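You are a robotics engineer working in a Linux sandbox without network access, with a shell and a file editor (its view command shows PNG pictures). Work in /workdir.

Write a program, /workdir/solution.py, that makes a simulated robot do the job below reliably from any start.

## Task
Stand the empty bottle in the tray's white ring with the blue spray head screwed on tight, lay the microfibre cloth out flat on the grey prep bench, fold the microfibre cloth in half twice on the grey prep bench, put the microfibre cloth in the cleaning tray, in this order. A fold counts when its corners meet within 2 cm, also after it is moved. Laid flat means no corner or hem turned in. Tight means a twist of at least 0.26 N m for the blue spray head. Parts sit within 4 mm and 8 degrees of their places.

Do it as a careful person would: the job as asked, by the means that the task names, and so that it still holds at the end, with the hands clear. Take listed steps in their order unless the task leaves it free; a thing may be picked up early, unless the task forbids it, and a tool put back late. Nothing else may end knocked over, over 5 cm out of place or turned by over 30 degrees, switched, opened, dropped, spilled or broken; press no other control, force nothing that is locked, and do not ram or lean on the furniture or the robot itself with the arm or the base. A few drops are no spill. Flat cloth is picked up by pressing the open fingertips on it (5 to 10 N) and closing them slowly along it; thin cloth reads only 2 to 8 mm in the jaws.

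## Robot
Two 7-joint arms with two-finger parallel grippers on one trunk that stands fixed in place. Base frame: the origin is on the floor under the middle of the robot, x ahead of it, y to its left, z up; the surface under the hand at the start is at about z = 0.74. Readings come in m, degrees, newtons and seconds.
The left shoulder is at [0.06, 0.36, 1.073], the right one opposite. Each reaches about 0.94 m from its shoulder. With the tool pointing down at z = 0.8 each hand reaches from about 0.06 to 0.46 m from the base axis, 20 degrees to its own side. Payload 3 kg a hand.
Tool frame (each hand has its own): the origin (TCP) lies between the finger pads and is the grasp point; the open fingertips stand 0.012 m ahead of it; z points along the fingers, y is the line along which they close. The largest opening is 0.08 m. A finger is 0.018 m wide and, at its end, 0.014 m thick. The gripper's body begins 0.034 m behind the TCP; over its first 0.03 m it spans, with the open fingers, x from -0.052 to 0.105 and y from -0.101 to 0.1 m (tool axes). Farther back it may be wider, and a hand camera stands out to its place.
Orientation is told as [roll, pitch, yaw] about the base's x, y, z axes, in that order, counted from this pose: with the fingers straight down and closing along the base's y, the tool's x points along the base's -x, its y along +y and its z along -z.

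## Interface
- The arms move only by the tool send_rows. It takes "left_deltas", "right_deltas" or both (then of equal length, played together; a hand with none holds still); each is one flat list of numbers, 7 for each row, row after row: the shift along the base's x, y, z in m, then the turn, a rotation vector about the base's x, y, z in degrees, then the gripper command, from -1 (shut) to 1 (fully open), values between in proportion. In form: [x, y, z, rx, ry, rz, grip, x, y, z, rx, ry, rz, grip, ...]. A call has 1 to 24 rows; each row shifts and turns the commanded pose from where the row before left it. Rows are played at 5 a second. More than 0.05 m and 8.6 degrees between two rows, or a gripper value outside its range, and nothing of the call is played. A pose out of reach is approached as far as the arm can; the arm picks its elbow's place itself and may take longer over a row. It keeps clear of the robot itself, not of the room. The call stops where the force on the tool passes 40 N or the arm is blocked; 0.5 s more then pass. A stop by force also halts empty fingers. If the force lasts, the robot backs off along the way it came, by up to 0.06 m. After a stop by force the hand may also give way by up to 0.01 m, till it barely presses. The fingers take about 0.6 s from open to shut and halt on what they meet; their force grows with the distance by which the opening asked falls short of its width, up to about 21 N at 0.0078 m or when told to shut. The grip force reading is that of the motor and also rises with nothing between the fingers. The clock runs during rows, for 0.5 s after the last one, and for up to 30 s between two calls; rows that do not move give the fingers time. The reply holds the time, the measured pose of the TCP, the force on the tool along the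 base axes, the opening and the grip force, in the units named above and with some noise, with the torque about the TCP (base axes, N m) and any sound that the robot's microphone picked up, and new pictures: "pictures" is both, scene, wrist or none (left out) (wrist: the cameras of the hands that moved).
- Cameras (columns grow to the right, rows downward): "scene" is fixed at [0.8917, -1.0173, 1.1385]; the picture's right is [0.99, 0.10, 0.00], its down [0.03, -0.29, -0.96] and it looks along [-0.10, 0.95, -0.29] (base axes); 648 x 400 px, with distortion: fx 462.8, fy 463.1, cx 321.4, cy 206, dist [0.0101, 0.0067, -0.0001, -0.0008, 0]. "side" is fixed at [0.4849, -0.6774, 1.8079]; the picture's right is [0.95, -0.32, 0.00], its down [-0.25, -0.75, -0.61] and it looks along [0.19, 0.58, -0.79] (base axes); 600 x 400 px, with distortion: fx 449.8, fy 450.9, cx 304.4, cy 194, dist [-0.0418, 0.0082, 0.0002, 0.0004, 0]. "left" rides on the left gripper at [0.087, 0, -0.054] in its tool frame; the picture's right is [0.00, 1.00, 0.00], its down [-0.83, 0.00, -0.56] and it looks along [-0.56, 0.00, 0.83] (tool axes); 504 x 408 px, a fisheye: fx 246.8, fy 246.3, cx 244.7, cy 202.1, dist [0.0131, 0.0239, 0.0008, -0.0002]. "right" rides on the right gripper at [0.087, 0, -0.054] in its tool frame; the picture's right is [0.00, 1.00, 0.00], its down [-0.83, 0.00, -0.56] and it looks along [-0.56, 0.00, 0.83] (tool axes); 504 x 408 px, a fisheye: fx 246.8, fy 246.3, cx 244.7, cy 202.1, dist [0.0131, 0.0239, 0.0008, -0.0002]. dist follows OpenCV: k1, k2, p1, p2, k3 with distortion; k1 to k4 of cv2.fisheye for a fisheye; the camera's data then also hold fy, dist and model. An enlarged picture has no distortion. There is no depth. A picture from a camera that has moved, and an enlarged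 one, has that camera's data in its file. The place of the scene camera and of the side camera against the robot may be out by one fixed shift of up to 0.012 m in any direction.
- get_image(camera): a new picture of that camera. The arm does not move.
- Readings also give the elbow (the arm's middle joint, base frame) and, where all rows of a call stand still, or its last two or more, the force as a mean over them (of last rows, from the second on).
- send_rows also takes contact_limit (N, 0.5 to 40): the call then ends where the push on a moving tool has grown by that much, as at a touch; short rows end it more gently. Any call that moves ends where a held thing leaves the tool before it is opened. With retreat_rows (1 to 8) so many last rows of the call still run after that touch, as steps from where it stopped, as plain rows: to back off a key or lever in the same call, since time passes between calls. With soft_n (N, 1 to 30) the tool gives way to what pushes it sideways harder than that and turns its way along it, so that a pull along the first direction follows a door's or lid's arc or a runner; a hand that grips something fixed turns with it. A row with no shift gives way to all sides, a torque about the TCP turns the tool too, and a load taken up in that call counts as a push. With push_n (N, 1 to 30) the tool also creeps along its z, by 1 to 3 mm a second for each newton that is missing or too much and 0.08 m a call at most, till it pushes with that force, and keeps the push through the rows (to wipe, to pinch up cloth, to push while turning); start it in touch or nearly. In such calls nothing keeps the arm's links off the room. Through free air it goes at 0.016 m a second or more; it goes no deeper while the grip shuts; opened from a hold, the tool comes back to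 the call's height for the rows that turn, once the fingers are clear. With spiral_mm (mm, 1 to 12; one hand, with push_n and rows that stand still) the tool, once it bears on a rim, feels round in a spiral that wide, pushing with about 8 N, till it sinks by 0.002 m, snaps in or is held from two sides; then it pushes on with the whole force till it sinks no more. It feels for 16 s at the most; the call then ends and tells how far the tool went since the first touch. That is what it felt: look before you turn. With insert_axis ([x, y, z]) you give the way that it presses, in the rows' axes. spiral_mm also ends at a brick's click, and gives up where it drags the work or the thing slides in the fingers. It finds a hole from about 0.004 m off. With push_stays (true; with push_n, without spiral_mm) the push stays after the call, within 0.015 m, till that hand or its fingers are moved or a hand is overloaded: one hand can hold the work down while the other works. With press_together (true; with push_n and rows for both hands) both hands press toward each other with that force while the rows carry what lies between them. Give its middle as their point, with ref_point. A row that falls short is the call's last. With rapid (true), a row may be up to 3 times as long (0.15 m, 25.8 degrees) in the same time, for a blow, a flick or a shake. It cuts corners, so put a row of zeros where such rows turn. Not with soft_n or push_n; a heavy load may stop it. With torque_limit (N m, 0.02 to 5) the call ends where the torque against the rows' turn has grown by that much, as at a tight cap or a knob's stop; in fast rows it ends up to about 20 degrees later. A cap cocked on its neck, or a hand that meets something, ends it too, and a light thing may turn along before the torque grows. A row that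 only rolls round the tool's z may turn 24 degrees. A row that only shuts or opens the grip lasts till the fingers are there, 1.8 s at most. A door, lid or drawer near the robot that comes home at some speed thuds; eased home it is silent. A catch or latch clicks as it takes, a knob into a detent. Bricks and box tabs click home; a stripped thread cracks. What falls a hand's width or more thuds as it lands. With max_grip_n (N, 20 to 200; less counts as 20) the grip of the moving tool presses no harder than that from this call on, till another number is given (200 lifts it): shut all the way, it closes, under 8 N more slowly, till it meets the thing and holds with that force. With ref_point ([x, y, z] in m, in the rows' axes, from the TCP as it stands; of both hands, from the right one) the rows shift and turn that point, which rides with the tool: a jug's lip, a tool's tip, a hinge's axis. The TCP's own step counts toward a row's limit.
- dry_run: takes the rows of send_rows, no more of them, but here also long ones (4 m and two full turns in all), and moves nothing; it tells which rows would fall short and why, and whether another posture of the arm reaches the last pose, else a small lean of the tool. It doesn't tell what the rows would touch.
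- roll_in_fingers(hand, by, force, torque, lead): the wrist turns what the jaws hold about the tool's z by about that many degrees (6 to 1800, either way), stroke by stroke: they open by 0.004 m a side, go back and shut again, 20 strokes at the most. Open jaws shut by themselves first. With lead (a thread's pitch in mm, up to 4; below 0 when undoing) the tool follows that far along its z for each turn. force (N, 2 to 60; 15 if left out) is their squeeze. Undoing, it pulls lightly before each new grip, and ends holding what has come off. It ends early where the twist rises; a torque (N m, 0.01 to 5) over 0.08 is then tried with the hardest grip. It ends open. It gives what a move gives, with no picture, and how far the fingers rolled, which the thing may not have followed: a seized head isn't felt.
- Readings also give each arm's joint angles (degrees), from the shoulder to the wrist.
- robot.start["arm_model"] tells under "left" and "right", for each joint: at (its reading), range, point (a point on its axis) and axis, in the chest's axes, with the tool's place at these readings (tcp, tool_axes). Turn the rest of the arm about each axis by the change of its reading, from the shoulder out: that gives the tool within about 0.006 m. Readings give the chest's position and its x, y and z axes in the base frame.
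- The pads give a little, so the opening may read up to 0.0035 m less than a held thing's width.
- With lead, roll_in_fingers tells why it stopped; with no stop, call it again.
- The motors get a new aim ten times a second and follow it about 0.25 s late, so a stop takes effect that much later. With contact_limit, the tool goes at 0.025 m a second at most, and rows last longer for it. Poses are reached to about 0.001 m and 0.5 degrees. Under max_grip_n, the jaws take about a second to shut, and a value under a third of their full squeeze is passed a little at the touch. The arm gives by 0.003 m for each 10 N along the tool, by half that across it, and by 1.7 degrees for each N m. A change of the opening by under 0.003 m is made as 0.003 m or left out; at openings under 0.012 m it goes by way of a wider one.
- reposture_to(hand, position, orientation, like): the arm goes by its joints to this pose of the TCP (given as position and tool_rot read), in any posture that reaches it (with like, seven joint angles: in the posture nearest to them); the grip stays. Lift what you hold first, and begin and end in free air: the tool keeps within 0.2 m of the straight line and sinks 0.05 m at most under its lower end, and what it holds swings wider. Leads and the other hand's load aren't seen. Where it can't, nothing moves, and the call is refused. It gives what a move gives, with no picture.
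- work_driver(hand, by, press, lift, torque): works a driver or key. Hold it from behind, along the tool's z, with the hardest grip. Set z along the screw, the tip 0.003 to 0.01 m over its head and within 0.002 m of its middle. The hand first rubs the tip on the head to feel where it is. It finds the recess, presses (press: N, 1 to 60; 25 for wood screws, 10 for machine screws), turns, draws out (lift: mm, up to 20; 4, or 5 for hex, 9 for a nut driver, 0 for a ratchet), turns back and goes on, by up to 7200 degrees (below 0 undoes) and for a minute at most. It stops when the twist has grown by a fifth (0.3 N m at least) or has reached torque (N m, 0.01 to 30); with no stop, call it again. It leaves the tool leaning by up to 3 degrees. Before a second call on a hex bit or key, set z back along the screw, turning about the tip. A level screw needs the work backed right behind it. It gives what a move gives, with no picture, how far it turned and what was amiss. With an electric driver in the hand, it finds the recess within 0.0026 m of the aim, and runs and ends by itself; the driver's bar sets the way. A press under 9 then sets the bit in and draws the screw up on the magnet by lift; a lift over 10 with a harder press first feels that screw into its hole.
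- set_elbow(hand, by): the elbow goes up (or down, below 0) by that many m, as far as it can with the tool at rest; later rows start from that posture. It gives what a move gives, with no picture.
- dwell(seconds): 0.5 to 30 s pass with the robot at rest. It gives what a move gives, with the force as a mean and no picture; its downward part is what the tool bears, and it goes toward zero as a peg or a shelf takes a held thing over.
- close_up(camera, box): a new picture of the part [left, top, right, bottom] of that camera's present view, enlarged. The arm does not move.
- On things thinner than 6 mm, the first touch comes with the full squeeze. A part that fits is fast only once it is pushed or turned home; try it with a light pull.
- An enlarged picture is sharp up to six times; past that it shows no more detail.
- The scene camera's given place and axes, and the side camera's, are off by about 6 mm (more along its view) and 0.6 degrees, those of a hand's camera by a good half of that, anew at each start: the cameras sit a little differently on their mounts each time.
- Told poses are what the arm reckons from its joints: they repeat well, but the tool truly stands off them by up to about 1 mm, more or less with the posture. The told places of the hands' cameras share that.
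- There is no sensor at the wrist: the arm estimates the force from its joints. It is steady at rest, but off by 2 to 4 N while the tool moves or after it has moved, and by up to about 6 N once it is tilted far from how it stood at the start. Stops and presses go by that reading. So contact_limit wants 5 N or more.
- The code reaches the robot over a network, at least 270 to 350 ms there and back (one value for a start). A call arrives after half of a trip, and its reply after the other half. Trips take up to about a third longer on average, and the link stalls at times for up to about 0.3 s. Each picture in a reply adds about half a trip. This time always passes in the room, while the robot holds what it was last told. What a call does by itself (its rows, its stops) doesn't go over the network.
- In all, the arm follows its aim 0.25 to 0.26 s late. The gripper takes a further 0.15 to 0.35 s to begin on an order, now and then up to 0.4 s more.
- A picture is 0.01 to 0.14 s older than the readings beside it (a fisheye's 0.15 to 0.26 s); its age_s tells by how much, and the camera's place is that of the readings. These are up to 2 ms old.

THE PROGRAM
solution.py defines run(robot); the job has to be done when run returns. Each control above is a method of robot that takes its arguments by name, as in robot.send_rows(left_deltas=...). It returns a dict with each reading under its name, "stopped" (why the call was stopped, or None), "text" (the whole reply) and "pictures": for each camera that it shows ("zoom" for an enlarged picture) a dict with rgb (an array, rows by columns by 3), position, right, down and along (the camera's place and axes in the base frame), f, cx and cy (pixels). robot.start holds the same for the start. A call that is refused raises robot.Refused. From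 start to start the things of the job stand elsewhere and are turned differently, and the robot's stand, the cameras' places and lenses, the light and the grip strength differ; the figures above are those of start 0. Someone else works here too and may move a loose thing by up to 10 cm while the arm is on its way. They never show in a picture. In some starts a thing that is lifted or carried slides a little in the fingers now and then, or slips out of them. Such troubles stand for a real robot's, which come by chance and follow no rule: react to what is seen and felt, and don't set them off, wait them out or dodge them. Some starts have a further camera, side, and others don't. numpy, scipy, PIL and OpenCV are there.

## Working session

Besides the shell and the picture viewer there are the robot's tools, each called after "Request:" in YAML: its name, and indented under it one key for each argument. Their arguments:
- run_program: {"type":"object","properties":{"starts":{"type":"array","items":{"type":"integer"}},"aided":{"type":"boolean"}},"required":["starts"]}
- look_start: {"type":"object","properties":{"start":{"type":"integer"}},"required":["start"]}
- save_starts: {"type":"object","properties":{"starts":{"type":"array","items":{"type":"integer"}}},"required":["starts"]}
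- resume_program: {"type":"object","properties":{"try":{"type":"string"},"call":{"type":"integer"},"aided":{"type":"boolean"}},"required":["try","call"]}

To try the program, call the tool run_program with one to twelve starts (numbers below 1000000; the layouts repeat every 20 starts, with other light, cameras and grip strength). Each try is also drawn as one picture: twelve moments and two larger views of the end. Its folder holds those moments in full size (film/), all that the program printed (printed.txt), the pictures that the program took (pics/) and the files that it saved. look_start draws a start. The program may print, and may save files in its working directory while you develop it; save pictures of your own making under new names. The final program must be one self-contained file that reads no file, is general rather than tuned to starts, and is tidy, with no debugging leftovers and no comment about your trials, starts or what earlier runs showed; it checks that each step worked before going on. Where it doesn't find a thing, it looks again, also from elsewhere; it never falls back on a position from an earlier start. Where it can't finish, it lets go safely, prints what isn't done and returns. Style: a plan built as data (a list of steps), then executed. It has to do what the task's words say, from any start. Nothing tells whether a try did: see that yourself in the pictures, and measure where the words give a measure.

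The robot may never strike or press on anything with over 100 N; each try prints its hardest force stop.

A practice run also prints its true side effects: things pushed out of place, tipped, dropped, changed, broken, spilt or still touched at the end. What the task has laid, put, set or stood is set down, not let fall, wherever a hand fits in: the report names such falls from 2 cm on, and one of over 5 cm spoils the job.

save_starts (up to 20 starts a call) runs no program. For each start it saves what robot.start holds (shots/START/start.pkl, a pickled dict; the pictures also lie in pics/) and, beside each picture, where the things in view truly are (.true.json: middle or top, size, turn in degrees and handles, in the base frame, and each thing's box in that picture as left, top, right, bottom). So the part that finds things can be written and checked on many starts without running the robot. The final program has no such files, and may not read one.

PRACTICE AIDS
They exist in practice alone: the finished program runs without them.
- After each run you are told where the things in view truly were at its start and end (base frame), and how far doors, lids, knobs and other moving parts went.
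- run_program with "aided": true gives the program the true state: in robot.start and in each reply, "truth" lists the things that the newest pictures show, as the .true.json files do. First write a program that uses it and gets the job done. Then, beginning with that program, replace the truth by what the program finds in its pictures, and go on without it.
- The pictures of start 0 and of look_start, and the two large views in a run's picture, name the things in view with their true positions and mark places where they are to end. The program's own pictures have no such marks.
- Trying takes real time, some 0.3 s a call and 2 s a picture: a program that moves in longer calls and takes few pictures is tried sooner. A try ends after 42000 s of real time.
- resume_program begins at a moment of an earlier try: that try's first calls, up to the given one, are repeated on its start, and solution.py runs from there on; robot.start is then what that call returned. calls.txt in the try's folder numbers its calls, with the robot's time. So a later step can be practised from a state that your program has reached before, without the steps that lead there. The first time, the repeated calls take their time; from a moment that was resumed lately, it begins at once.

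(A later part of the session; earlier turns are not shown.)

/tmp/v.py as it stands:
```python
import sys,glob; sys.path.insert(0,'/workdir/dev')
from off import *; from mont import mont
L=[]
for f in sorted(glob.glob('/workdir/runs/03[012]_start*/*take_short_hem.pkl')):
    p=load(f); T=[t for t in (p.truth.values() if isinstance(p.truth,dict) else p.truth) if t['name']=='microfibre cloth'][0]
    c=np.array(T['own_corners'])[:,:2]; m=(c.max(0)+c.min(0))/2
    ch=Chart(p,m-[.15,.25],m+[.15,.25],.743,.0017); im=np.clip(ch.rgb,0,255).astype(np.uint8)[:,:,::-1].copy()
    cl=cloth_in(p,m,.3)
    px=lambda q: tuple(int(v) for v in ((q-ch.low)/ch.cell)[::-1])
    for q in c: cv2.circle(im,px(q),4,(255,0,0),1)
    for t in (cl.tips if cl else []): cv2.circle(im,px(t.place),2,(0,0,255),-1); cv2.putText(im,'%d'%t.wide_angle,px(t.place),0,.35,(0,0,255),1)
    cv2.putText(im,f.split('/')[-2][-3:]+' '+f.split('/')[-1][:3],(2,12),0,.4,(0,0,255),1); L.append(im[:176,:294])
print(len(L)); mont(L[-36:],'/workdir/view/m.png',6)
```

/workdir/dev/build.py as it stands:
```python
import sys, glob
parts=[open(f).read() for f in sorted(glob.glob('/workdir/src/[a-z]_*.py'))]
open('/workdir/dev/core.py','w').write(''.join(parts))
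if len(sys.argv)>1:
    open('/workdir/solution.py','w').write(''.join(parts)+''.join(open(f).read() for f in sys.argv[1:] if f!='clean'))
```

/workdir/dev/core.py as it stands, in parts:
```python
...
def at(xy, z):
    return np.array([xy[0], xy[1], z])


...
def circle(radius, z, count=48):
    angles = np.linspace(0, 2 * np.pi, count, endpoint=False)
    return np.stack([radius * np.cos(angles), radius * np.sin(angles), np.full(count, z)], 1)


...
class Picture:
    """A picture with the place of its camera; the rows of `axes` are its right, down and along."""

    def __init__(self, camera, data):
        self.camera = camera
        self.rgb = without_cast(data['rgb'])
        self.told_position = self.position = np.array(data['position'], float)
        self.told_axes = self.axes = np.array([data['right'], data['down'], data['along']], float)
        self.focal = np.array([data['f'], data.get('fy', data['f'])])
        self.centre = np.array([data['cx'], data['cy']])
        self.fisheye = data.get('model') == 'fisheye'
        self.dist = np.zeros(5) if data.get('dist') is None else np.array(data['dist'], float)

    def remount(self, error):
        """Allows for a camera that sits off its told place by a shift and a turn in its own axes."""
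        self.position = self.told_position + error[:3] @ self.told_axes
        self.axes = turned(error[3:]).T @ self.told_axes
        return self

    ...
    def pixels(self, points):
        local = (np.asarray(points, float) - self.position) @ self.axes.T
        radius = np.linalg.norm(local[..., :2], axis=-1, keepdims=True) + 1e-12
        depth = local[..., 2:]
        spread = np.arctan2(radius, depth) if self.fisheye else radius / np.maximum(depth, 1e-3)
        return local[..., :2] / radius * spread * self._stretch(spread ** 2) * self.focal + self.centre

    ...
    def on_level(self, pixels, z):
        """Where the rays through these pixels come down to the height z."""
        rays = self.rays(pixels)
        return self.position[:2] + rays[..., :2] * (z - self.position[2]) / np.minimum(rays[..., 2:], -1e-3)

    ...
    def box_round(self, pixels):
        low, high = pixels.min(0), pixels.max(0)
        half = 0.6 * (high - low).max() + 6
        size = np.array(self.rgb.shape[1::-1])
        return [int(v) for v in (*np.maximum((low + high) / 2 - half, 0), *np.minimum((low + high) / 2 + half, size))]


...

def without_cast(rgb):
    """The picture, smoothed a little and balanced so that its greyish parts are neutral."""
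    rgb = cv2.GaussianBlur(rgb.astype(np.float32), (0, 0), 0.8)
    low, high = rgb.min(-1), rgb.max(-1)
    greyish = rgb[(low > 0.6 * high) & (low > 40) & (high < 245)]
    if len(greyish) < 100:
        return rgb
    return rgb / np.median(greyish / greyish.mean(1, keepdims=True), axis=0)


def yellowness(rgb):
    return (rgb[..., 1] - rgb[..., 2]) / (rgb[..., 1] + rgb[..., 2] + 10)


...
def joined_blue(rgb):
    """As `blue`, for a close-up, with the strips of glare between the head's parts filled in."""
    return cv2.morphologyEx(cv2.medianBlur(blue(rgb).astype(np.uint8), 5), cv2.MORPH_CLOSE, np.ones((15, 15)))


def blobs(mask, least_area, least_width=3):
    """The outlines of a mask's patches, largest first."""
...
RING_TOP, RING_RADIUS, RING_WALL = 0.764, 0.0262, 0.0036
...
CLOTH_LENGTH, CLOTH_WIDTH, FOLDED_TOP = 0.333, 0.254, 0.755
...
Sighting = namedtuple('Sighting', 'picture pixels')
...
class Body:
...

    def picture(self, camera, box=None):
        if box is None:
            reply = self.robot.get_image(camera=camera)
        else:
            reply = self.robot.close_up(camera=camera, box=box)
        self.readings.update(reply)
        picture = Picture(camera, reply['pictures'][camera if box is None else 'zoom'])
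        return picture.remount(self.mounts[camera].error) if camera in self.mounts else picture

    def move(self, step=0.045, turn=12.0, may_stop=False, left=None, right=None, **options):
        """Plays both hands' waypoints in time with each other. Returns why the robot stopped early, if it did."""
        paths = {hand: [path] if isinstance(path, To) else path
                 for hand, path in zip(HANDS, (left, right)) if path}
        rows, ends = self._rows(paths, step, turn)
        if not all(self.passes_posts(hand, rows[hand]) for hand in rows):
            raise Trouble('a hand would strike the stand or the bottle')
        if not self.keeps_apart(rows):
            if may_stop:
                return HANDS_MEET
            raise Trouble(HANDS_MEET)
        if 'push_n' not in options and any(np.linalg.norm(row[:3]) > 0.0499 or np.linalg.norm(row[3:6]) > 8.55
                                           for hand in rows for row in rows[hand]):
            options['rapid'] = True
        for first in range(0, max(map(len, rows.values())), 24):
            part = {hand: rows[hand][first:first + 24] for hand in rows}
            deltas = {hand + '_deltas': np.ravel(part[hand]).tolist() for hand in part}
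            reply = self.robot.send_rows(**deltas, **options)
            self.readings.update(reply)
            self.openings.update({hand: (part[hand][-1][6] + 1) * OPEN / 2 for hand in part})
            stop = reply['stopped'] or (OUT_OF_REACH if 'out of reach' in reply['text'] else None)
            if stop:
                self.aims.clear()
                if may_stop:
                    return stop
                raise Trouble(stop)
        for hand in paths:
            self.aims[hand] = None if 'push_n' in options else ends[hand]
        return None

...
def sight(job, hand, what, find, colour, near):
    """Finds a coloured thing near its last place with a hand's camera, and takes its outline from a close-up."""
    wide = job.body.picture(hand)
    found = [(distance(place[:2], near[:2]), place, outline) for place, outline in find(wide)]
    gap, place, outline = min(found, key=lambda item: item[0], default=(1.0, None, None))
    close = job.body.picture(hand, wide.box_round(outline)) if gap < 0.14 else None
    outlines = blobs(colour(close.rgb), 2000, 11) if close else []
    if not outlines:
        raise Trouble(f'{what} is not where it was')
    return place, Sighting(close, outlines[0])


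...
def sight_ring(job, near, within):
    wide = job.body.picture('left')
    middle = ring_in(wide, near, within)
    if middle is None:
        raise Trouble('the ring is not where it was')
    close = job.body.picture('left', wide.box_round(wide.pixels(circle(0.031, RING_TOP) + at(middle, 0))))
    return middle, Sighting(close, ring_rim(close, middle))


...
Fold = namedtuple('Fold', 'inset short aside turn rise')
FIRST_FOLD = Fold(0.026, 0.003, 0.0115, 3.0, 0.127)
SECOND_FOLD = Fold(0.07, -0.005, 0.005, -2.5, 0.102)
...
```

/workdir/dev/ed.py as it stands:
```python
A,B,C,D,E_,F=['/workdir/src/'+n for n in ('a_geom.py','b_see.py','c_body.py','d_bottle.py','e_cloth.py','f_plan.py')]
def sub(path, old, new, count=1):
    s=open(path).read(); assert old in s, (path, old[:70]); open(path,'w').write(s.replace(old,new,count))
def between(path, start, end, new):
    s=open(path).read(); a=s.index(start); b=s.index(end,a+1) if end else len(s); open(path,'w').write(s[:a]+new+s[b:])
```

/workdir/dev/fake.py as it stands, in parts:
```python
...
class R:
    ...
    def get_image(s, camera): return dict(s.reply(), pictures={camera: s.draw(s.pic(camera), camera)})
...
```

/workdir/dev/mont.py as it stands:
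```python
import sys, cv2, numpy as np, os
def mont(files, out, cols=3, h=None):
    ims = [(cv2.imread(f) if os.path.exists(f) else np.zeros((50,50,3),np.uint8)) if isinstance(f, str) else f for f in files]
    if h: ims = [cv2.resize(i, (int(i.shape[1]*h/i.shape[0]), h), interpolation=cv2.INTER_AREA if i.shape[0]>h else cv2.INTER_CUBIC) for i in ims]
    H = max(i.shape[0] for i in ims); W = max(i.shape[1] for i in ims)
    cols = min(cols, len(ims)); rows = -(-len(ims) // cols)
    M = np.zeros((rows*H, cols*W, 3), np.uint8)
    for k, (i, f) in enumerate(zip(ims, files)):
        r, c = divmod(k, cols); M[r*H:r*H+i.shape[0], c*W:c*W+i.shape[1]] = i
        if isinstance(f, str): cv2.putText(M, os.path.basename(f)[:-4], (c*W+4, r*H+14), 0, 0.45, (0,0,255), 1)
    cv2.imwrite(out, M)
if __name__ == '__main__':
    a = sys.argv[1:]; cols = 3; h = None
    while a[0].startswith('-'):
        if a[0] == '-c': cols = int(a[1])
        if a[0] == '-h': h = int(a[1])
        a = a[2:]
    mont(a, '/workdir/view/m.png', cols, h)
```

```bash
cd /workdir; sed -n 301,600p src/e_cloth.py; cat src/f_plan.py
```

```text
    body = job.body
    x, y = min(max(job.edge + 0.13, 0.38), job.stand[0] - 0.11), job.stand[1] - 0.26
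    here = body.place('right')
    yaw = nearest_turn(0, body.yaw('right'), 180)
    path = [(x, (2 * here[1] + y + 0.58) / 3, 1.03), (x, y + 0.58, 1.19)]
    travel_alone(job)
    lift = To(at(here, STAND_TOP if distance(here[:2], job.stand) < 0.2 else 0.81))
    body.move(right=[lift, *(leaning('right', np.array(place), yaw) for place in path), wait(3)], step=0.05)
    path = [(x, y + 0.57, 1.165), (x, y + 0.47, 1.115), (x, y + 0.14, 0.82), (x, y, 0.775)]
    body.move(right=[leaning('right', np.array(place), yaw) for place in path], step=0.04)
    check_cloth_held(job)
    spot = np.array([x + 0.03, y + 0.3])
    travel_alone(job, left=overlooking('left', spot, 0.36, -20))
    job.cloth = cloth_in(body.picture('left'), spot, 0.3)
    if not job.cloth:
        raise Trouble('the cloth is not to be seen')
    held = body.place('right')[:2]
    return sorted((tip for tip in job.cloth.tips if distance(tip.place, held) > 0.15), key=lambda tip: -distance(tip.place, held))


def find_diagonal(job, tips):
    """Takes one tip after another in the right hand until the opposite corner shows, and takes that in the left."""
    for attempt in range(9):
        if tips:
            take_tip(job, 'right', tips)
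        fresh, tips = bool(tips), trail_from_right_hand(job)
        reach = distance(tips[0].place, job.body.place('right')[:2]) if tips else 0
        if reach > (0.36 if fresh else 0.325) and tip_hold(job, 'left', tips[:1]):
            return take_tip(job, 'left', tips[:1])
        if tip_hold(job, 'right', tips) and (reach < 0.28 or not fresh):
            release_cloth(job, ['right'])
            tips = tips[attempt % 3 // 2:] + tips
        else:
            tips = []
    raise Trouble('the cloth does not hang open')


def lay_doubled(job):
    """Draws the diagonal between the hands taut and lays the cloth down doubled on it, its free corners pointing away."""
    body = job.body
    yaws = {hand: nearest_turn(0, body.yaw(hand), 180) for hand in HANDS}
    start = (body.place('left') + body.place('right')) / 2
    span = min(distance(body.place('left'), body.place('right')), 0.36)
    x = min(max(job.edge + 0.04, 0.35), job.stand[0] - 0.225)
    middle = np.array([x + 0.045, min(job.stand[1] + 0.19, tray_side(job) - 0.24)])
    line = unit([max(0.09, 0.43 - x), 0.37])

    def over_ends(ahead, z):
        return [leaning(hand, at(middle + line * side * span / 2 + [ahead, 0], z), yaws[hand]) for hand, side in zip(HANDS, (1, -1))]

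    move_both(job, [[To(at(body.place(hand), 0.82)) for hand in HANDS], abreast(start[0], (start[1] + middle[1]) / 2, 1.0, span, yaws),
                    over_ends(0.21, 1.0), [wait(1)] * 2], step=0.05)
    span = 0.4
    body.move(contact_limit=7, may_stop=True, **dict(zip(HANDS, over_ends(0.21, 1.0))))
    span = distance(body.place('left'), body.place('right')) - 0.012
    move_both(job, [over_ends(0.2, 0.96), over_ends(0.07, 0.825), over_ends(0, 0.77)], step=0.035)
    return {hand: body.place(hand)[:2] for hand in HANDS}


def take_short_hem(job, ends):
    """Of the doubled cloth, one hand keeps an end and the other takes the free corner that lies a short hem from it."""
    body = job.body
    release_cloth(job, ['right'])
    spot = ends['left'] + [0.055, -0.23]
    travel_alone(job, right=overlooking('right', spot, 0.38, 30))
    job.cloth = cloth_round(body.picture('right'), spot, 0.3)
    away = leftward(unit(ends['right'] - ends['left']))
    for widest, (keeper, taker) in product((125, 140), (HANDS, HANDS[::-1])):
        peaks = [tip for tip in job.cloth.tips if tip.wide_angle < widest and (tip.place - ends[keeper]) @ away > 0.08
                 and 0.16 < distance(tip.place, ends[keeper]) < min(0.255, distance(tip.place, ends[taker]))]
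        if tip_hold(job, taker, peaks):
            break
    else:
        raise Trouble('no corner of the doubled cloth lies free')
    if keeper not in job.carried:
        release_cloth(job, [taker])
        outward = unit(ends[keeper] - job.cloth.outline.mean(0))
        take_tip(job, keeper, [Tip(ends[keeper] + 0.02 * outward, outward, 90, 90)])
    aside = leaning(keeper, at(body.place(keeper), 0.795), bearing(peaks[0].place - ends[keeper]))
    body.move(**{keeper: [To(aside.place), tilted(aside, OWN_SIDE[keeper], 22)]})
    take_tip(job, taker, peaks)


def open_out(job, cloth):
    """From a heap to a short hem in both hands, by way of a diagonal, and from there flat on the bench."""
    body = job.body
    tips = sorted(cloth.tips, key=lambda tip: distance(tip.place, laying_place(job)) + tip.angle / 1500)
    if not tip_hold(job, 'right', tips):
        return fetch_cloth(job, cloth)
    find_diagonal(job, tips)
    take_short_hem(job, lay_doubled(job))
    x, y = laying_place(job)
    move_both(job, [[To(at(body.place(hand), 0.83), body.aim(hand)[1]) for hand in HANDS],
                    abreast(x + 0.05, y, 1.0, LEAST_SPAN, splay=18)], step=0.05)
    return lay_down(job, CLOTH_WIDTH - 0.026)


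def has_room_to_fold(job, cloth):
    """Whether the right hand passes the stand in the first fold, and the left one fits beside the tray in the second."""
    left_end = Hold(cloth.corners[2], -cloth.away * SECOND_FOLD.inset, cloth.across)
    return (distance(cloth.corners[:2].mean(0), laying_place(job)) < 0.06 and abs(bearing(cloth.away)) < 12
            and (cloth.corners[3] - job.stand) @ cloth.across > 0.122 and can_pinch(job, {'left': left_end}, EDGE_PINCH)
            and can_pinch(job, corner_holds(cloth, False, FIRST_FOLD.inset), HEM_PINCH))


def lay_flat(job):
    """Lays the cloth by a hem where it shows one; where it shows none, or that keeps failing, opens it out afresh.

    A cloth that lies flat but askew from the pull on its diagonal is laid once more, which evens that out.
    """
    cloth = see_cloth(job, (job.cloth or find_cloth(job)).middle)
    for _ in range(10):
        even = cloth.skew > 0 or job.lays_by_hem >= 3
        if is_flat(cloth) and even and has_room_to_fold(job, cloth):
            job.lays_by_hem = 0
            return
        job.lays_by_hem += 1
        if job.lays_by_hem <= 5 and (holds := best_hem(job, cloth)):
            cloth = lay_by_hem(job, holds)
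        else:
            job.lays_by_hem = 0
            cloth = open_out(job, cloth)
    raise Trouble('the cloth does not come to lie flat')


# ---------------------------------------------------------------- folding and stowing

def arc(hand, start, end, yaw, rise, stations):
    """Waypoints along the way from start to end, given as (share of the way, share of the rise, extra height)."""
    return [leaning(hand, at(start + (end - start) * way, 0.757 + share * rise + extra), yaw)
            for way, share, extra in stations]


def check_fold(job, breadth, *corners):
    """Measures the folded cloth, and from straight above the gaps at its far left (2) or far right (3) corners."""
    body, cloth = job.body, job.cloth
    if not (-0.01 < cloth.depth - CLOTH_LENGTH / 2 < 0.033 and -0.01 < cloth.breadth - breadth < 0.03):
        raise Trouble('the cloth has not the size of a neat fold')
    gaps = []
    for index in corners:
        outward = cloth.across if index == 2 else -cloth.across
        near = cloth.box[index] - 0.01 * (cloth.away + outward)
        hand = look_down(job, near, 0.31)
        wide = body.picture(hand)
        close = body.picture(hand, wide.box_round(wide.pixels(circle(0.045, FOLDED_TOP) + at(near, 0))))
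        gaps.append(corner_gap(close, near, cloth.away, outward))
    if max(gaps) > CORNERS_MEET + 0.0003 * job.refolds:
        flaw = f'corners of the cloth lie {1000 * max(gaps):.0f} mm apart'
        if job.refolds < MOST_REFOLDS:
            job.refolds += 1
            raise Trouble(flaw)
        job.flaws.append(flaw)


def far_hem(job, cloth):
    """The middle of the far hem as both hands see it. It is taken along the edges, as the corners may stand up."""
    hems, sides = [], []
    for hand, corner, outward in zip(HANDS, cloth.corners[2:], (cloth.across, -cloth.across)):
        hem, side = corner - 0.015 * cloth.away - 0.085 * outward, corner - 0.085 * cloth.away
        part = cloth_round(job.body.picture(hand), (hem + side) / 2, 0.1)
        hems.append(hem @ cloth.away + part.reach(hem, cloth.away))
        sides.append((side + outward * part.reach(side, outward)) @ cloth.across)
    return cloth.away * np.mean(hems) + cloth.across * np.mean(sides)


def fold_once(job):
    """Both hands carry the near hem over to the far one, which is sighted again from the top of the arc."""
    body, cloth, fold = job.body, job.cloth, FIRST_FOLD
    away, across = cloth.away, cloth.across
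    pinch_cloth(job, corner_holds(cloth, False, fold.inset), HEM_PINCH)
    starts = {hand: body.tips(hand)[:2] for hand in HANDS}
    yaws = {hand: body.yaw(hand) for hand in HANDS}
    body.move(step=0.035, **{hand: arc(hand, starts[hand], starts[hand] + away * (CLOTH_LENGTH - 0.05), yaws[hand], fold.rise,
                                       ((0.08, 0, 0.035), (0.3, 0.8, 0), (0.5, 1, 0))) + [wait(1)] for hand in HANDS})
    check_cloth_held(job)
    middle, line = far_hem(job, cloth), heading(bearing(across) + fold.turn)
    half_span = (starts['left'] - starts['right']) @ across / 2 + 0.001
    paths = {}
    for hand, side in zip(HANDS, (1, -1)):
        overhang = CLOTH_LENGTH - (middle - starts[hand]) @ away
        end = middle - away * (overhang + fold.short) - across * fold.aside + line * side * half_span
        paths[hand] = arc(hand, starts[hand], end, nearest_turn(bearing(line), yaws[hand], 180), fold.rise,
                          ((0.7, 0.8, 0), (0.92, 0, 0.035), (1, 0, 0.01))) + [wait(1)]
    body.move(step=0.035, **paths)
    check_cloth_held(job)
    release_cloth(job, HANDS, 0.025)
    see_cloth(job, middle - away * CLOTH_LENGTH / 4, 0.3)
    check_fold(job, CLOTH_WIDTH, 3, 2)


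def end_holds(cloth):
    """Where the doubled cloth's left end is to be pinched, and the place across from that on its right end."""
    offset = -cloth.away * SECOND_FOLD.inset
    holds = [Hold(cloth.corners[2], offset, cloth.across), Hold(cloth.corners[3], offset, -cloth.across)]
    return [hold._replace(tip=cloth.corner_of(hold)) for hold in holds]


def lift_left_end(job, hold, pinch, least_width):
    """Pinches the left end of the doubled cloth and lifts it half way over. If a layer stays behind, lays it back."""
    body, across = job.body, hold.outward
    corner = pinch_cloth(job, {'left': hold}, pinch)['left'].tip
    if body.width('left') < least_width:
        release_cloth(job, ['left'], 0.04)
        return None
    start = body.tips('left')[:2]
    path = arc('left', start, start - across * (CLOTH_WIDTH - 0.05), body.yaw('left'), SECOND_FOLD.rise,
               ((0, 0, 0.008), (0.08, 0, 0.032), (0.3, 0.85, 0), (0.5, 1, 0)))
    body.move(left=path[1:] + [wait(1)], step=0.03)
    picture = body.picture('left')
    spot = corner + 0.012 * (leftward(across) - across)
    if body.width('left') > 0.001 and yellow(Chart(picture, spot - 0.005, spot + 0.005, BENCH, 0.001).rgb).mean() < 0.3:
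        return start, corner, picture
    body.move(left=path[-2::-1], step=0.03, may_stop=True)
    release_cloth(job, ['left'], 0.04)
    return None


def fold_again(job):
    """The left hand carries the left end over to the right one, which is sighted again from the top of the arc."""
    body, cloth = job.body, job.cloth
    for deeper, least_width in ((0, 0.005), (0.003, 0.005), (0.006, 0.001)):
        left_end, right_end = end_holds(cloth)
        pinch = EDGE_PINCH._replace(inset=EDGE_PINCH.inset + deeper, opening=EDGE_PINCH.opening + 2.5 * deeper)
        if lifted := lift_left_end(job, left_end, pinch, least_width):
            break
        cloth = see_cloth(job, cloth.middle, 0.3)
    else:
        raise Trouble('the lower layer does not come between the fingers')
    start, left_corner, picture = lifted
    across, away, fold = cloth.across, cloth.away, SECOND_FOLD
    corner = corner_in(picture, right_end._replace(tip=right_end.tip + 0.01 * across))
    overhang = (left_corner - right_end.tip - start + corner) @ across - deeper
    end = corner - away * (fold.inset - fold.aside) + across * (overhang + fold.short)
    body.move(left=arc('left', start, end, body.yaw('left') + fold.turn, fold.rise, ((0.7, 0.85, 0), (0.92, 0, 0.042), (1, 0, 0.018)))
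              + [wait(1)], step=0.03)
    check_cloth_held(job)
    release_cloth(job, ['left'], 0.04)
    see_cloth(job, corner - away * CLOTH_LENGTH / 4 + across * CLOTH_WIDTH / 4, 0.28)
    check_fold(job, CLOTH_WIDTH / 2, 3)


def slide_beside_tray(job):
    """Presses on the folded cloth with the open fingers and slides it along the bench until it is level with its place."""
    body, cloth = job.body, job.cloth
    along = job.tray.along
    yaw = nearest_turn(bearing(cloth.across), -90, 180)
    start = cloth.middle - 0.015 * cloth.across
    end = start + along * ((job.tray.middle - start) @ along - 0.022)
    travel_alone(job, left=leaning('left', at(start, 0.82), yaw, opening=OPEN))
    body.move(left=[To(at(start, 0.775)), To(at(start, 0.764), rows=2), wait(2),
                    To(at(end, 0.764), pointing_down(nearest_turn(bearing(along) + 90, yaw, 180))), wait(2), To(at(end, 0.83))], step=0.02)
    see_cloth(job, end, 0.28)


def draw_into_tray(job):
    """The left hand draws the folded cloth by its spine over the bench and the rim, and lays it beside the bottle."""
    body, cloth = job.body, job.cloth
    along, across = job.tray.along, leftward(job.tray.along)
    pinch_cloth(job, {'left': Hold(cloth.box[0], cloth.away * cloth.depth / 2, cloth.across)}, SPINE_PINCH)
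    start = body.place('left')[:2]
    end = job.tray.middle - along * 0.022 + across * 0.066
    yaw = nearest_turn(bearing(along), body.yaw('left'), 180)
    path = [(start + 0.005 * cloth.across, body.place('left')[2] + 0.008, 0), (end - across * 0.243, 0.775, 0),
            (end - across * 0.198, STOW_HEIGHT, 1), (end - across * 0.045, STOW_HEIGHT, 1), (end - across * 0.015, 0.79, 0.3), (end, 0.772, 0)]
    body.move(left=[tilted(leaning('left', at(place, z), yaw), -across, STOW_TILT * share) for place, z, share in path] + [wait(1)], step=0.03)
    check_cloth_held(job)
    release_cloth(job, ['left'], 0.04)


def stow_cloth(job):
    see_tray(job)
    slide_beside_tray(job)
    draw_into_tray(job)
    job.cloth = cloth_round(see_tray(job), job.tray.middle, 0.3)
    if outside_tray(job, job.cloth.outline).max() > 0.005:
        raise Trouble('the cloth hangs over the rim of the tray')
    check_fold(job, CLOTH_WIDTH / 2, 3)


# ---------------------------------------------------------------- the plan

def withdraw(job):
    travel_alone(job)


def set_down(job, hand):
    """Lowers what a hand holds from above until it rests: the head into its stand, anything else where it is."""
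    body, place = job.body, job.body.place(hand)
    if job.carried[hand] == 'spray head' and hand == 'right' and place[2] > HEAD_ON_NECK + 0.025:
        body.move(right=[To(at(place, TUBE_CLEAR)), To(at(job.stand, TUBE_CLEAR)), wait(1)], step=0.03)
    lower_to_touch(job, hand, at(body.place(hand), HEAD_IN_STAND - 0.005), 7)


def lower_cloth(job):
    """Lets hanging cloth down over the middle of the bench."""
    body = job.body
    middle = np.mean([body.place(hand) for hand in job.carried], axis=0)
    if middle[2] > 0.88:
        x, y = laying_place(job)
        ways = np.array([[x + 0.16, y - 0.04, middle[2]], [x + 0.1, y - 0.04, 0.78]]) - middle
    else:
        ways = [min(0.78 - middle[2], 0) * UP]
    body.move(**{hand: [leaning(hand, body.place(hand) + way, body.yaw(hand)) for way in ways] for hand in job.carried})


def let_go(job):
    """Sets down what the hands hold, opens them and takes them up out of the way, as far as each of these works."""
    body, regardless = job.body, suppress(Trouble, job.body.robot.Refused)
    upright = [hand for hand in HANDS if body.frame(hand)[2, 2] < -0.5]
    holding = [hand for hand in upright if hand in job.carried and body.openings[hand] == SHUT and body.width(hand) > 0.001]
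    with regardless:
        if holding and job.carried[holding[0]] == 'cloth':
            lower_cloth(job)
        elif holding:
            set_down(job, holding[0])
    head_fell = job.carried == {'left': 'bottle', 'right': 'spray head'} and not holding
    job.carried.clear()
    crowded = len(upright) == 2 and room_between(*map(body.aim, HANDS)) < 0.08
    apart = at(unit((body.place('left') - body.place('right'))[:2]), 0) * 0.06 * crowded
    paths = {}
    for hand in upright:
        lifted = body.place(hand) + 0.05 * UP
        aside = lifted + (apart if hand == 'left' else -apart)
        paths[hand] = (To(opening=max(0.05, body.width(hand)), rows=5), [To(lifted), To(aside)],
                       To(at(aside, max(CRUISE, aside[2]))))
    for stage, hand in product(range(3), upright):
        with regardless:
            body.move(step=0.03, **{hand: paths[hand][stage]})
    if 'left' not in upright:
        with regardless:
            release_bottle(job, head_fell)


# After trouble in a step the hands let go, and the work goes on from the step named in `again_from`.
Step = namedtuple('Step', 'what do again_from tries')
PLAN = [
    Step('find the tray and its ring', find_tray, find_tray, 4),
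    Step('find the bottle and the spray head', find_parts, find_parts, 4),
    Step('hold the bottle', hold_bottle, find_parts, 4),
    Step('set the spray head on the bottle', set_head_on_neck, find_parts, 6),
    Step('screw the spray head tight', screw_head_tight, find_parts, 3),
    Step('find the bottle again', find_whole_bottle, find_whole_bottle, 3),
    Step('stand the bottle in the ring', stand_in_ring, find_whole_bottle, 4),
    Step('lay the cloth out flat', lay_flat, lay_flat, 16),
    Step('fold the cloth in half', fold_once, lay_flat, MOST_REFOLDS + 3),
    Step('fold the cloth in half again', fold_again, lay_flat, MOST_REFOLDS + 3),
    Step('put the cloth in the tray', stow_cloth, lay_flat, MOST_REFOLDS + 3),
    Step('take the hands clear', withdraw, withdraw, 2),
]


def run(robot):
    job = Job(robot)
    failures = [0] * len(PLAN)
    index = 0
    while index < len(PLAN):
        step = PLAN[index]
        try:
            step.do(job)
            index += 1
        except (Trouble, robot.Refused) as trouble:
            print(f'Could not {step.what}: {trouble}')
            failures[index] += 1
            let_go(job)
            if failures[index] == step.tries:
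                print('Not done: ' + '; '.join(step.what for step in PLAN[index:]))
                return
            index = [other.do for other in PLAN].index(step.again_from)
    print('Not done well: ' + '; '.join(job.flaws) if job.flaws else 'Done.')
```

```bash
cd /workdir; for f in hook.py v.py x3.py t228.py off.py; do echo "== $f"; cat dev/$f; done; ls runs/052_start228 runs/052_start228/pics | head -60
```

```text
== hook.py


# ================= development logging
import os, pickle, sys, traceback
_S = int(os.getcwd().split('start')[-1]) if 'start' in os.getcwd() else 0
_truth = {}; _n = [0]; _job = [None]
def _log(*a):
    with open('log.txt', 'a') as f: print(*a, file=f)
def _mm(v): return '(' + ' '.join('%d' % round(x * 1000) for x in v) + ')'
def _state(b):
    for t in b.readings.get('truth') or []: _truth[t['name']] = t
    r = b.readings; out = []
    for h in HANDS: out.append('%s%s y%d w%.1f' % (h[0].upper(), _mm(b.place(h)), yaw_of(h, b.place(h), b.frame(h)), b.width(h) * 1000))
    if 'bottle' not in b.posts:
        out.append('T%.2f/%.2f' % (r['left_torque'][2], r['right_torque'][2]))
        for k, n in (('b', 'empty spray bottle'), ('h', 'blue spray head')):
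            if n in _truth: t = _truth[n]; out.append('%s%s y%d t%d' % (k, _mm(t['centre']), t['yaw'], t['tilt']))
    elif 'microfibre cloth' in _truth:
        t = _truth['microfibre cloth']; out.append(' '.join(_mm(np.array(c) - [0, 0, .74]) for c in t['own_corners']) + ' %s top%d' % (t['lies_open'], t['top_z'] * 1000 - 740))
    return ' '.join(out)
def _who():
    return '/'.join([f.name for f in traceback.extract_stack() if f.filename == __file__ and not f.name.startswith(('_', '<')) and f.name not in ('run', 'move_both', 'sight', 'travel')][-2:])
_move, _picture, _init = Body.move, Body.picture, Job.__init__
def _jinit(self, robot): _init(self, robot); _job[0] = self
def _mv(self, *a, **k):
    try: return _move(self, *a, **k)
    finally:
        r = self.readings
        ex = [l[:160] for l in r['text'].split('\n') if not l.startswith(('time', 'left_', 'right_', 'left j', 'right j', 'chest', 'taken'))]
        _log('%.0f' % r['time'], _who(), _state(self), *ex)
def _pic(self, camera, box=None):
    p = _picture(self, camera, box); r = self.readings; _n[0] += 1; name = '%03d_%s' % (_n[0], _who().split('/')[-1]); st = _state(self)
    pickle.dump({'pic': r['pictures'][camera if box is None else 'zoom'], 'truth': list(_truth.values()), 'cam': camera, 'mount': self.mounts[camera].error if camera in self.mounts else None,
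                 'read': {k: v for k, v in r.items() if k not in ('pictures', 'arm_model')}}, open(name + '.pkl', 'wb'))
    cv2.imwrite(name + '.jpg', r['pictures'][camera if box is None else 'zoom']['rgb'][:, :, ::-1])
    if box is None: _log('%.0f' % r['time'], 'PIC', name, camera)
    return p
Body.move, Body.picture, Job.__init__ = _mv, _pic, _jinit
def _wrap(name, show):
    f = globals()[name]
    def _g(*a, **k):
        v = f(*a, **k); _log('   >', name, show(v)); return v
    globals()[name] = _g
_wrap('fit_pose', lambda v: '%s %s %.2f' % (np.round(v[0][:3] * 1000, 1), np.round(v[0][3:], 1), v[1] * 1000)) if 0 else None
_wrap('see_head', lambda v: '%s %s' % (np.round(v[:3] * 1000, 1), np.round(v[3:], 1)))
_wrap('see_bottle', lambda v: np.round(v * 1000, 1)); _wrap('fit_ring', lambda v: np.round(v * 1000, 1)); _wrap('corner_in', _mm); _wrap('cinch', lambda v: '%.2f' % v)
_wrap('see_cloth', lambda c: 'd%.0f b%.0f s%.2f gaps%s corners %s' % (c.depth * 1000, c.breadth * 1000, c.spread, _mm(np.linalg.norm(c.corners - c.box, axis=1)), ' '.join(map(_mm, c.corners))))
def _gaps():
    c = np.array(_truth['microfibre cloth']['own_corners']); D = c[:, None] - c[None]
    return np.linalg.norm(D[..., :2], axis=-1) * 1000, np.linalg.norm(D, axis=-1) * 1000
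def _step(s):
    def _do(job):
        _log('==', s.what)
        try: s.do(job)
        except Exception as e: _log('!!', repr(e)); raise
        t = job.body.readings['time']
        if 'microfibre cloth' in _truth:
            h, d = _gaps()
            if s.do is lay_flat: print('flat t%d open %s' % (t, _truth['microfibre cloth']['lies_open']))
            if s.do is fold_once: print('fold1', np.sort(h, 1)[:, 1].round().astype(int)[[0, 2]], np.sort(d, 1)[:, 1].max().round())
            if s.do in (fold_again, stow_cloth): print(s.do.__name__, 't%d xy %d 3d %d' % (t, h.max(), d.max()))
    _do.__name__ = s.do.__name__
    return _do
_dos = {s.do: _step(s) for s in PLAN}
PLAN[:] = [s._replace(do=_dos[s.do], again_from=_dos[s.again_from]) for s in PLAN]
== v.py

_CAP, _CYCLES = 640, 1
def _variant(n): return ()
== x3.py

# ================= parallel experiment
def _rel(job, tag):
    _state(job.body); c = np.array(_truth['microfibre cloth']['own_corners']); c[:, 2] -= .74
    h, d = _gaps(); away, across = job.cloth.away, job.cloth.across
    if away[0] < 0.7: away, across = np.array([1., 0]), np.array([0, 1.])
    R = np.array([[*away, 0], [*across, 0], [0, 0, 1]]); c = c[_order[0]] @ R.T
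    if tag.startswith('f1'): s = ' '.join(_mm([*(c[a] - c[b])[:2], c[a][2], c[b][2]]) for a, b in ((1, 0), (3, 2)))
    else: s = 'z%d ' % round(c[0][2] * 1000) + ' '.join(_mm([*(c[a] - c[0])[:2], c[a][2]]) for a in (1, 3, 2)) + ' xy %d 3d %d' % (h.max(), d.max())
    _log('##', tag, 't%d' % job.body.readings['time'], s, 'top%d' % (_truth['microfibre cloth']['top_z'] * 1000 - 740), 'd%.0f b%.0f a%.0f' % (job.cloth.depth * 1000, job.cloth.breadth * 1000, bearing(job.cloth.away)), 'est', *_est); _est.clear()
_order = [None]; _cycle = [0]
def _note_order(job):
    _state(job.body); c = np.array(_truth['microfibre cloth']['own_corners'])[:, :2]
    _order[0] = [int(np.argmin(np.linalg.norm(c - job.cloth.corners[k], axis=1))) for k in (3, 1, 2, 0)]   # far right, near right, far left, near left
def _around(i, before, tag, after=lambda job: 0):
    s = PLAN[i]
    def _do(job):
        before(job)
        try: s.do(job)
        except Exception: _rel(job, tag + ' FAILED'); raise
        _rel(job, tag); after(job)
    PLAN[i] = s._replace(do=_do)
def _b1(job):
    v = _variant(_cycle[0]); _cycle[0] += 1
    _note_order(job); _log('## flat t%d' % job.body.readings['time'], _truth['microfibre cloth']['lies_open'], v)
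_slide = slide_beside_tray
def slide_beside_tray(job):
    _slide(job); _rel(job, 'slid')
_gap0 = corner_gap; _est = []
def corner_gap(*a):
    g = _gap0(*a); _est.append('%.0f' % (g * 1000)); return g
_i = len(PLAN) - 4
_around(_i, _b1, 'f1'); _around(_i + 1, lambda job: 0, 'f2'); _around(_i + 2, lambda job: 0, 'tray')
PLAN[-1:-1] = PLAN[_i - 1:-1] * (_CYCLES - 1)
_mv0 = Body.move
class _Late(BaseException): pass
def _mv1(self, *a, **k):
    if self.readings['time'] > _CAP: raise _Late
    return _mv0(self, *a, **k)
Body.move = _mv1
_run = run
def run(robot):
    try: _run(robot)
    except _Late: print('time cap')

_is_flat0 = is_flat
def is_flat(cloth):
    v = _is_flat0(cloth); _log('#S', 'flat' if v else 'notflat', 'skew %.1f' % (cloth.skew * 1000), 'lays', _job[0].lays_by_hem); return v
== t228.py
from off import *
S=[];ims=[]
for n in ('017','019','021'):
    p=load(f'../runs/052_start228/{n}_sight_head.pkl'); m=joined_blue(p.rgb); o=blobs(m,2000,11)[0]; S.append(Sighting(p,o))
    raw=pickle.load(open(f'../runs/052_start228/{n}_sight_head.pkl','rb'))['pic']['rgb'].astype(float)
    print(n,'cast',np.median(raw/np.maximum(p.rgb,1),axis=(0,1)).round(2))
    im=np.clip(p.rgb,0,255).astype(np.uint8)[:,:,::-1].copy(); cv2.polylines(im,[o.astype(np.int32)],True,(0,0,255),1); ims.append(im)
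M=Mount(); pose,lo=fit_head(S,[0.544,-0.106,HEAD_IN_STAND,0,0],0.001,0,M); print(pose,lo)
for s,im in zip(S,ims):
    print((head_misfit(s,pose)*1000).round(1))
    for q in s.picture.pixels(HEAD_HULL@pose_frame(pose).T+pose[:3]): cv2.circle(im,tuple(int(v) for v in q),2,(0,160,0),-1)
mont(ims,'/workdir/view/m.png')
== off.py
import sys; sys.path.insert(0,'/workdir/src'); sys.path.insert(0,'/workdir/dev')
from core import *
import pickle, glob, os
from mont import mont
np.set_printoptions(suppress=True, linewidth=200)
def load(f,cam=None,P=Picture):
    d=pickle.load(open(f,'rb')); p=P(cam or d['cam'],d['pic']); p.truth={t['name']:t for t in d['truth'] or []}; p.read=d['read']
    if d.get('mount') is not None: p.remount(d['mount'])
    return p
ST=(2,3,15,16,17,18,19)
runs/052_start228:
001_search.jpg
001_search.pkl
002_search.jpg
002_search.pkl
003_search.jpg
003_search.pkl
004_search.jpg
004_search.pkl
005_see_tray.jpg
005_see_tray.pkl
006_sight_ring.jpg
006_sight_ring.pkl
007_sight_ring.jpg
007_sight_ring.pkl
008_sight_ring.jpg
008_sight_ring.pkl
009_sight_ring.jpg
009_sight_ring.pkl
010_sight_ring.jpg
010_sight_ring.pkl
011_sight_ring.jpg
011_sight_ring.pkl
012_search.jpg
012_search.pkl
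013_search.jpg
013_search.pkl
014_search.jpg
014_search.pkl
015_search.jpg
015_search.pkl
016_sight_head.jpg
016_sight_head.pkl
017_sight_head.jpg
017_sight_head.pkl
018_sight_head.jpg
018_sight_head.pkl
019_sight_head.jpg
019_sight_head.pkl
020_sight_head.jpg
020_sight_head.pkl
021_sight_head.jpg
021_sight_head.pkl
022_search.jpg
022_search.pkl
023_search.jpg
023_search.pkl
024_search.jpg
024_search.pkl
025_search.jpg
025_search.pkl
026_sight_head.jpg
026_sight_head.pkl
027_sight_head.jpg
027_sight_head.pkl
028_sight_head.jpg
028_sight_head.pkl
029_sight_head.jpg
029_sight_head.pkl
030_sight_head.jpg
```

```bash
cd /workdir; cp -r src src_bak_052; cat > /tmp/e1.py <<'EOF'
import sys; sys.path.insert(0,'/workdir/dev')
from ed import *
sub(A, '''    """A picture with the place of its camera; the rows of `axes` are its right, down and along."""

    def __init__(self, camera, data):
        self.camera = camera
        self.rgb = without_cast(data['rgb'])
''', '''    """A white-balanced picture with the place of its camera; the rows of `axes` are its right, down and along."""

    def __init__(self, data, cast=None):
        smooth = cv2.GaussianBlur(data['rgb'].astype(np.float32), (0, 0), 0.8)
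        self.cast = colour_cast(smooth) if cast is None else cast
        self.rgb = np.minimum(smooth / self.cast, 255)
''')
between(A, 'def without_cast', 'def yellowness', '''def colour_cast(rgb):
    """The tint of a picture's greyish parts."""
    low, high = rgb.min(-1), rgb.max(-1)
    greyish = rgb[(low > 0.6 * high) & (low > 40) & (high < 245)]
    if len(greyish) < 100:
        return np.ones(3, np.float32)
    return np.median(greyish / greyish.mean(1, keepdims=True), axis=0)


''')
between(C, '    def picture(self, camera, box=None):', '    def move(', '''    def picture(self, camera):
        reply = self.robot.get_image(camera=camera)
        self.readings.update(reply)
        return self._mounted(camera, Picture(reply['pictures'][camera]))

    def close_up(self, camera, wide, pixels):
        """An enlarged picture round these pixels of a wide one, whose white balance it takes over."""
        reply = self.robot.close_up(camera=camera, box=wide.box_round(pixels))
        self.readings.update(reply)
        return self._mounted(camera, Picture(reply['pictures']['zoom'], wide.cast))

    def _mounted(self, camera, picture):
        return picture.remount(self.mounts[camera].error) if camera in self.mounts else picture

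''')
sub(D, "close = job.body.picture(hand, wide.box_round(outline)) if gap", "close = job.body.close_up(hand, wide, outline) if gap")
sub(D, "close = job.body.picture('left', wide.box_round(wide.pixels(circle(0.031, RING_TOP) + at(middle, 0))))", "close = job.body.close_up('left', wide, wide.pixels(circle(0.031, RING_TOP) + at(middle, 0)))")
sub(E_, "close = body.picture(hand, wide.box_round(wide.pixels(circle(0.045, FOLDED_TOP) + at(near, 0))))", "close = body.close_up(hand, wide, wide.pixels(circle(0.045, FOLDED_TOP) + at(near, 0)))")
sub(E_, "FIRST_FOLD = Fold(0.026, 0.003, 0.0115, 3.0, 0.127)", "FIRST_FOLD = Fold(0.026, 0.002, 0.0095, 1.5, 0.127)")
EOF
python /tmp/e1.py; grep -n "\.camera\b" src/*.py; python dev/build.py
cat > dev/off.py <<'EOF'
import sys; sys.path.insert(0,'/workdir/src'); sys.path.insert(0,'/workdir/dev')
from core import *
import pickle, glob, os
from mont import mont
np.set_printoptions(suppress=True, linewidth=200)
def load(f,cast=None):
    d=pickle.load(open(f,'rb')); p=Picture(d['pic'],cast); p.camera=d['cam']; p.truth={t['name']:t for t in d['truth'] or []}; p.read=d['read']
    if d.get('mount') is not None: p.remount(d['mount'])
    return p
EOF
cat > dev/wb.py <<'EOF'
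from off import *
rows=[]
for run in sorted(glob.glob('/workdir/runs/05[012]_start*')):
    fs=sorted(glob.glob(run+'/*_sight_head.pkl'))
    out=[]
    for w,c in zip(fs,fs[1:]):
        if int(os.path.basename(c)[:3])!=int(os.path.basename(w)[:3])+1: continue
        pw=load(w)
        if not pw.fisheye: continue
        own=load(c)
        if own.fisheye: continue
        new=load(c,pw.cast)
        h=new.truth.get('blue spray head')
        r=[]
        for p in (own,new):
            o=blobs(joined_blue(p.rgb),2000,11)
            if not o: r.append((None,9)); continue
            s=Sighting(p,o[0]); pl=p.on_level(o[0].mean(0),h['centre'][2]+0.05) 
            r.append((cv2.contourArea(o[0]),0))
        out.append('%s %.2f|%.2f a%.3f'%(pw.camera[0],pw.cast[2]/pw.cast[0],own.cast[2]/own.cast[0],(r[1][0] or 0)/(r[0][0] or 1)))
    print(os.path.basename(run),' ; '.join(out[:8]))
EOF
cd dev; python wb.py
```

```text
050_start201 r 0.83|0.86 a1.003 ; r 0.85|0.85 a1.001 ; r 0.84|0.86 a1.001 ; r 0.85|0.85 a1.000 ; l 0.81|0.83 a1.003 ; l 0.82|0.82 a1.000 ; l 0.80|0.83 a1.008
050_start202 r 0.88|0.91 a1.003 ; r 0.90|0.91 a1.023 ; r 0.89|0.91 a1.002 ; r 0.89|0.91 a1.004 ; l 0.88|0.89 a1.002 ; l 0.87|0.89 a1.003 ; l 0.86|0.88 a1.005
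050_start203 r 0.84|0.86 a1.002 ; r 0.85|0.86 a1.004 ; r 0.84|0.85 a1.002 ; r 0.84|0.86 a1.003 ; l 0.82|0.83 a1.002 ; l 0.82|0.83 a1.003 ; l 0.81|0.82 a1.006
050_start204 r 0.80|0.82 a1.004 ; r 0.81|0.82 a1.002 ; r 0.80|0.82 a1.002 ; r 0.81|0.82 a1.005 ; l 0.76|0.79 a1.012 ; l 0.76|0.81 a1.009 ; l 0.74|0.79 a1.010
050_start205 r 0.80|0.83 a1.004 ; r 0.82|0.83 a1.001 ; r 0.81|0.84 a1.004 ; r 0.82|0.84 a1.004 ; r 0.82|0.84 a1.004 ; r 0.82|0.84 a1.005 ; r 0.82|0.84 a1.009 ; r 0.82|0.84 a1.007
050_start206 r 0.89|0.90 a1.001 ; r 0.90|0.91 a1.002 ; r 0.89|0.91 a1.003 ; r 0.89|0.90 a1.002 ; l 0.86|0.87 a1.001 ; l 0.86|0.87 a1.001 ; l 0.84|0.86 a1.003
050_start207 r 0.84|0.85 a1.002 ; r 0.85|0.87 a1.002 ; r 0.84|0.86 a1.002 ; r 0.84|0.87 a1.005 ; l 0.85|0.87 a1.002 ; l 0.86|0.88 a1.005 ; l 0.84|0.85 a1.003
050_start208 r 0.89|0.91 a1.002 ; r 0.91|0.92 a1.002 ; r 0.90|0.91 a1.003 ; r 0.90|0.91 a1.002 ; l 0.89|0.91 a1.002 ; l 0.89|0.91 a1.003 ; l 0.87|0.91 a1.009
050_start209 r 0.84|0.86 a1.002 ; r 0.85|0.87 a1.001 ; r 0.84|0.86 a1.002 ; r 0.85|0.87 a1.005 ; l 0.88|0.90 a1.002 ; l 0.90|0.91 a1.002 ; l 0.85|0.89 a1.006
050_start210 r 0.86|0.88 a1.002 ; r 0.88|0.89 a1.002 ; r 0.87|0.89 a1.002 ; r 0.87|0.89 a1.002 ; l 0.83|0.86 a1.002 ; l 0.85|0.86 a1.003 ; l 0.82|0.86 a1.005
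050_start211 r 0.83|0.84 a1.002 ; r 0.84|0.85 a1.002 ; r 0.83|0.85 a1.004 ; r 0.84|0.85 a1.004 ; l 0.74|0.75 a1.003 ; l 0.74|0.74 a1.001 ; l 0.72|0.74 a1.005
050_start212 r 0.84|0.86 a1.002 ; r 0.86|0.86 a1.003 ; r 0.84|0.86 a1.003 ; r 0.84|0.86 a1.003 ; r 0.84|0.86 a1.002 ; r 0.86|0.86 a1.002 ; r 0.84|0.86 a1.003 ; r 0.84|0.86 a1.003
051_start213 r 0.81|0.83 a1.003 ; r 0.82|0.83 a1.001 ; r 0.81|0.83 a1.002 ; r 0.82|0.83 a1.005 ; l 0.85|0.87 a1.002 ; l 0.87|0.88 a1.001 ; l 0.84|0.87 a1.005
051_start214 r 0.86|0.88 a1.002 ; r 0.88|0.89 a1.002 ; r 0.87|0.89 a1.003 ; r 0.87|0.89 a1.003 ; l 0.88|0.90 a1.006 ; l 0.89|0.90 a1.002 ; l 0.87|0.89 a1.007
051_start215 r 0.80|0.82 a1.002 ; r 0.82|0.83 a1.003 ; r 0.81|0.82 a1.001 ; r 0.81|0.82 a1.002 ; l 0.79|0.81 a1.014 ; l 0.79|0.80 a1.002 ; l 0.78|0.80 a1.003
051_start216 r 0.78|0.80 a1.003 ; r 0.79|0.80 a1.004 ; r 0.78|0.80 a1.008 ; r 0.79|0.79 a1.001 ; l 0.83|0.86 a1.003 ; l 0.84|0.83 a0.999 ; l 0.82|0.85 a1.012
051_start217 r 0.87|0.88 a1.001 ; r 0.88|0.91 a1.003 ; r 0.88|0.89 a1.001 ; r 0.88|0.89 a1.002 ; l 0.94|0.94 a1.001 ; l 0.93|0.93 a1.000 ; l 0.91|0.93 a1.005
051_start218 r 0.88|0.89 a1.002 ; r 0.89|0.93 a1.005 ; r 0.89|0.90 a1.002 ; r 0.89|0.91 a1.003 ; l 0.82|0.84 a1.002 ; l 0.82|0.84 a1.002 ; l 0.80|0.83 a1.004
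051_start219 r 0.86|0.88 a1.001 ; r 0.87|0.87 a1.000 ; r 0.87|0.87 a1.005 ; r 0.86|0.88 a1.002 ; l 0.86|0.88 a1.002 ; l 0.86|0.88 a1.004 ; l 0.86|0.89 a1.004
051_start220 r 0.84|0.86 a1.002 ; r 0.86|0.86 a1.000 ; r 0.85|0.86 a1.004 ; r 0.85|0.86 a1.001 ; l 0.84|0.86 a1.003 ; l 0.84|0.87 a1.006 ; l 0.83|0.86 a1.010
051_start221 r 0.85|0.87 a1.002 ; r 0.87|0.89 a1.002 ; r 0.86|0.88 a1.002 ; r 0.87|0.89 a1.003 ; l 0.81|0.83 a1.003 ; l 0.83|0.84 a1.003 ; l 0.79|0.82 a1.011
051_start222 r 0.84|0.87 a1.003 ; r 0.85|0.86 a1.004 ; r 0.85|0.87 a1.002 ; r 0.85|0.87 a1.003 ; l 0.83|0.86 a1.006 ; l 0.83|0.86 a1.013 ; l 0.81|0.85 a1.012
051_start223 r 0.80|0.82 a1.003 ; r 0.81|0.81 a1.001 ; r 0.80|0.81 a1.002 ; r 0.80|0.82 a1.005 ; l 0.77|0.80 a1.005 ; l 0.77|0.80 a1.011 ; l 0.76|0.80 a1.011
051_start224 r 0.81|0.84 a1.003 ; r 0.83|0.84 a1.002 ; r 0.82|0.84 a1.002 ; r 0.82|0.84 a1.003 ; l 0.80|0.82 a1.005 ; l 0.80|0.82 a1.003 ; l 0.78|0.81 a1.008
052_start225 r 0.84|0.87 a1.003 ; r 0.85|0.86 a1.001 ; r 0.85|0.86 a1.002 ; r 0.85|0.86 a1.002 ; l 0.88|0.90 a1.004 ; l 0.88|0.90 a1.003 ; l 0.88|0.90 a1.004
052_start226 r 0.86|0.88 a1.002 ; r 0.88|0.89 a1.002 ; r 0.87|0.88 a1.002 ; r 0.87|0.88 a1.002 ; l 0.83|0.85 a1.002 ; l 0.83|0.84 a1.002 ; l 0.81|0.84 a1.007
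052_start227 r 0.82|0.84 a1.002 ; r 0.83|0.84 a1.001 ; r 0.83|0.84 a1.002 ; r 0.83|0.83 a1.000
052_start228 r 0.84|1.49 a4.999 ; r 0.85|0.85 a1.000 ; r 0.85|0.87 a1.005 ; r 0.84|0.86 a1.002 ; r 0.86|0.85 a1.000 ; r 0.85|0.87 a1.005 ; r 0.84|0.92 a1.008 ; r 0.86|0.86 a1.000
052_start229 r 0.88|0.89 a1.002 ; r 0.89|0.90 a1.001 ; r 0.88|0.89 a1.003 ; r 0.88|0.90 a1.002 ; l 0.84|0.86 a1.001 ; l 0.85|0.87 a1.004
052_start230 r 0.81|0.84 a1.003 ; r 0.83|0.85 a1.002 ; r 0.82|0.84 a1.002 ; r 0.83|0.84 a1.003 ; l 0.85|0.87 a1.002 ; l 0.87|0.88 a1.002 ; l 0.84|0.87 a1.005
052_start231 r 0.85|0.87 a1.002 ; r 0.86|0.88 a1.002 ; r 0.86|0.88 a1.003 ; r 0.86|0.88 a1.004 ; l 0.85|0.86 a1.002 ; l 0.85|0.86 a1.002 ; l 0.83|0.86 a1.003
052_start232 r 0.85|0.87 a1.003 ; r 0.85|0.86 a1.002 ; r 0.85|0.86 a1.001 ; r 0.85|0.86 a1.002 ; l 0.84|0.85 a1.003 ; l 0.84|0.86 a1.003 ; l 0.83|0.85 a1.006
052_start233 r 0.77|0.79 a1.003 ; r 0.78|0.79 a1.002 ; r 0.77|0.79 a1.003 ; r 0.78|0.79 a1.002 ; l 0.76|0.79 a1.003 ; l 0.77|0.78 a1.001 ; l 0.74|0.78 a1.007
052_start234 r 0.82|0.84 a1.003 ; r 0.84|0.84 a1.001 ; r 0.82|0.84 a1.003 ; r 0.82|0.84 a1.004 ; l 0.80|0.82 a1.013 ; l 0.80|0.82 a1.005 ; l 0.79|0.82 a1.004
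052_start235 r 0.90|0.92 a1.002 ; r 0.92|0.92 a1.001 ; r 0.91|0.92 a1.001 ; r 0.91|0.92 a1.003 ; l 0.87|0.89 a1.003 ; l 0.87|0.89 a1.003 ; l 0.86|0.88 a1.005
052_start242 r 0.78|0.81 a1.003 ; r 0.80|0.81 a1.005 ; r 0.79|0.81 a1.003 ; r 0.79|0.81 a1.005 ; l 0.87|0.89 a1.003 ; l 0.87|0.89 a1.006 ; l 0.86|0.88 a1.003
```

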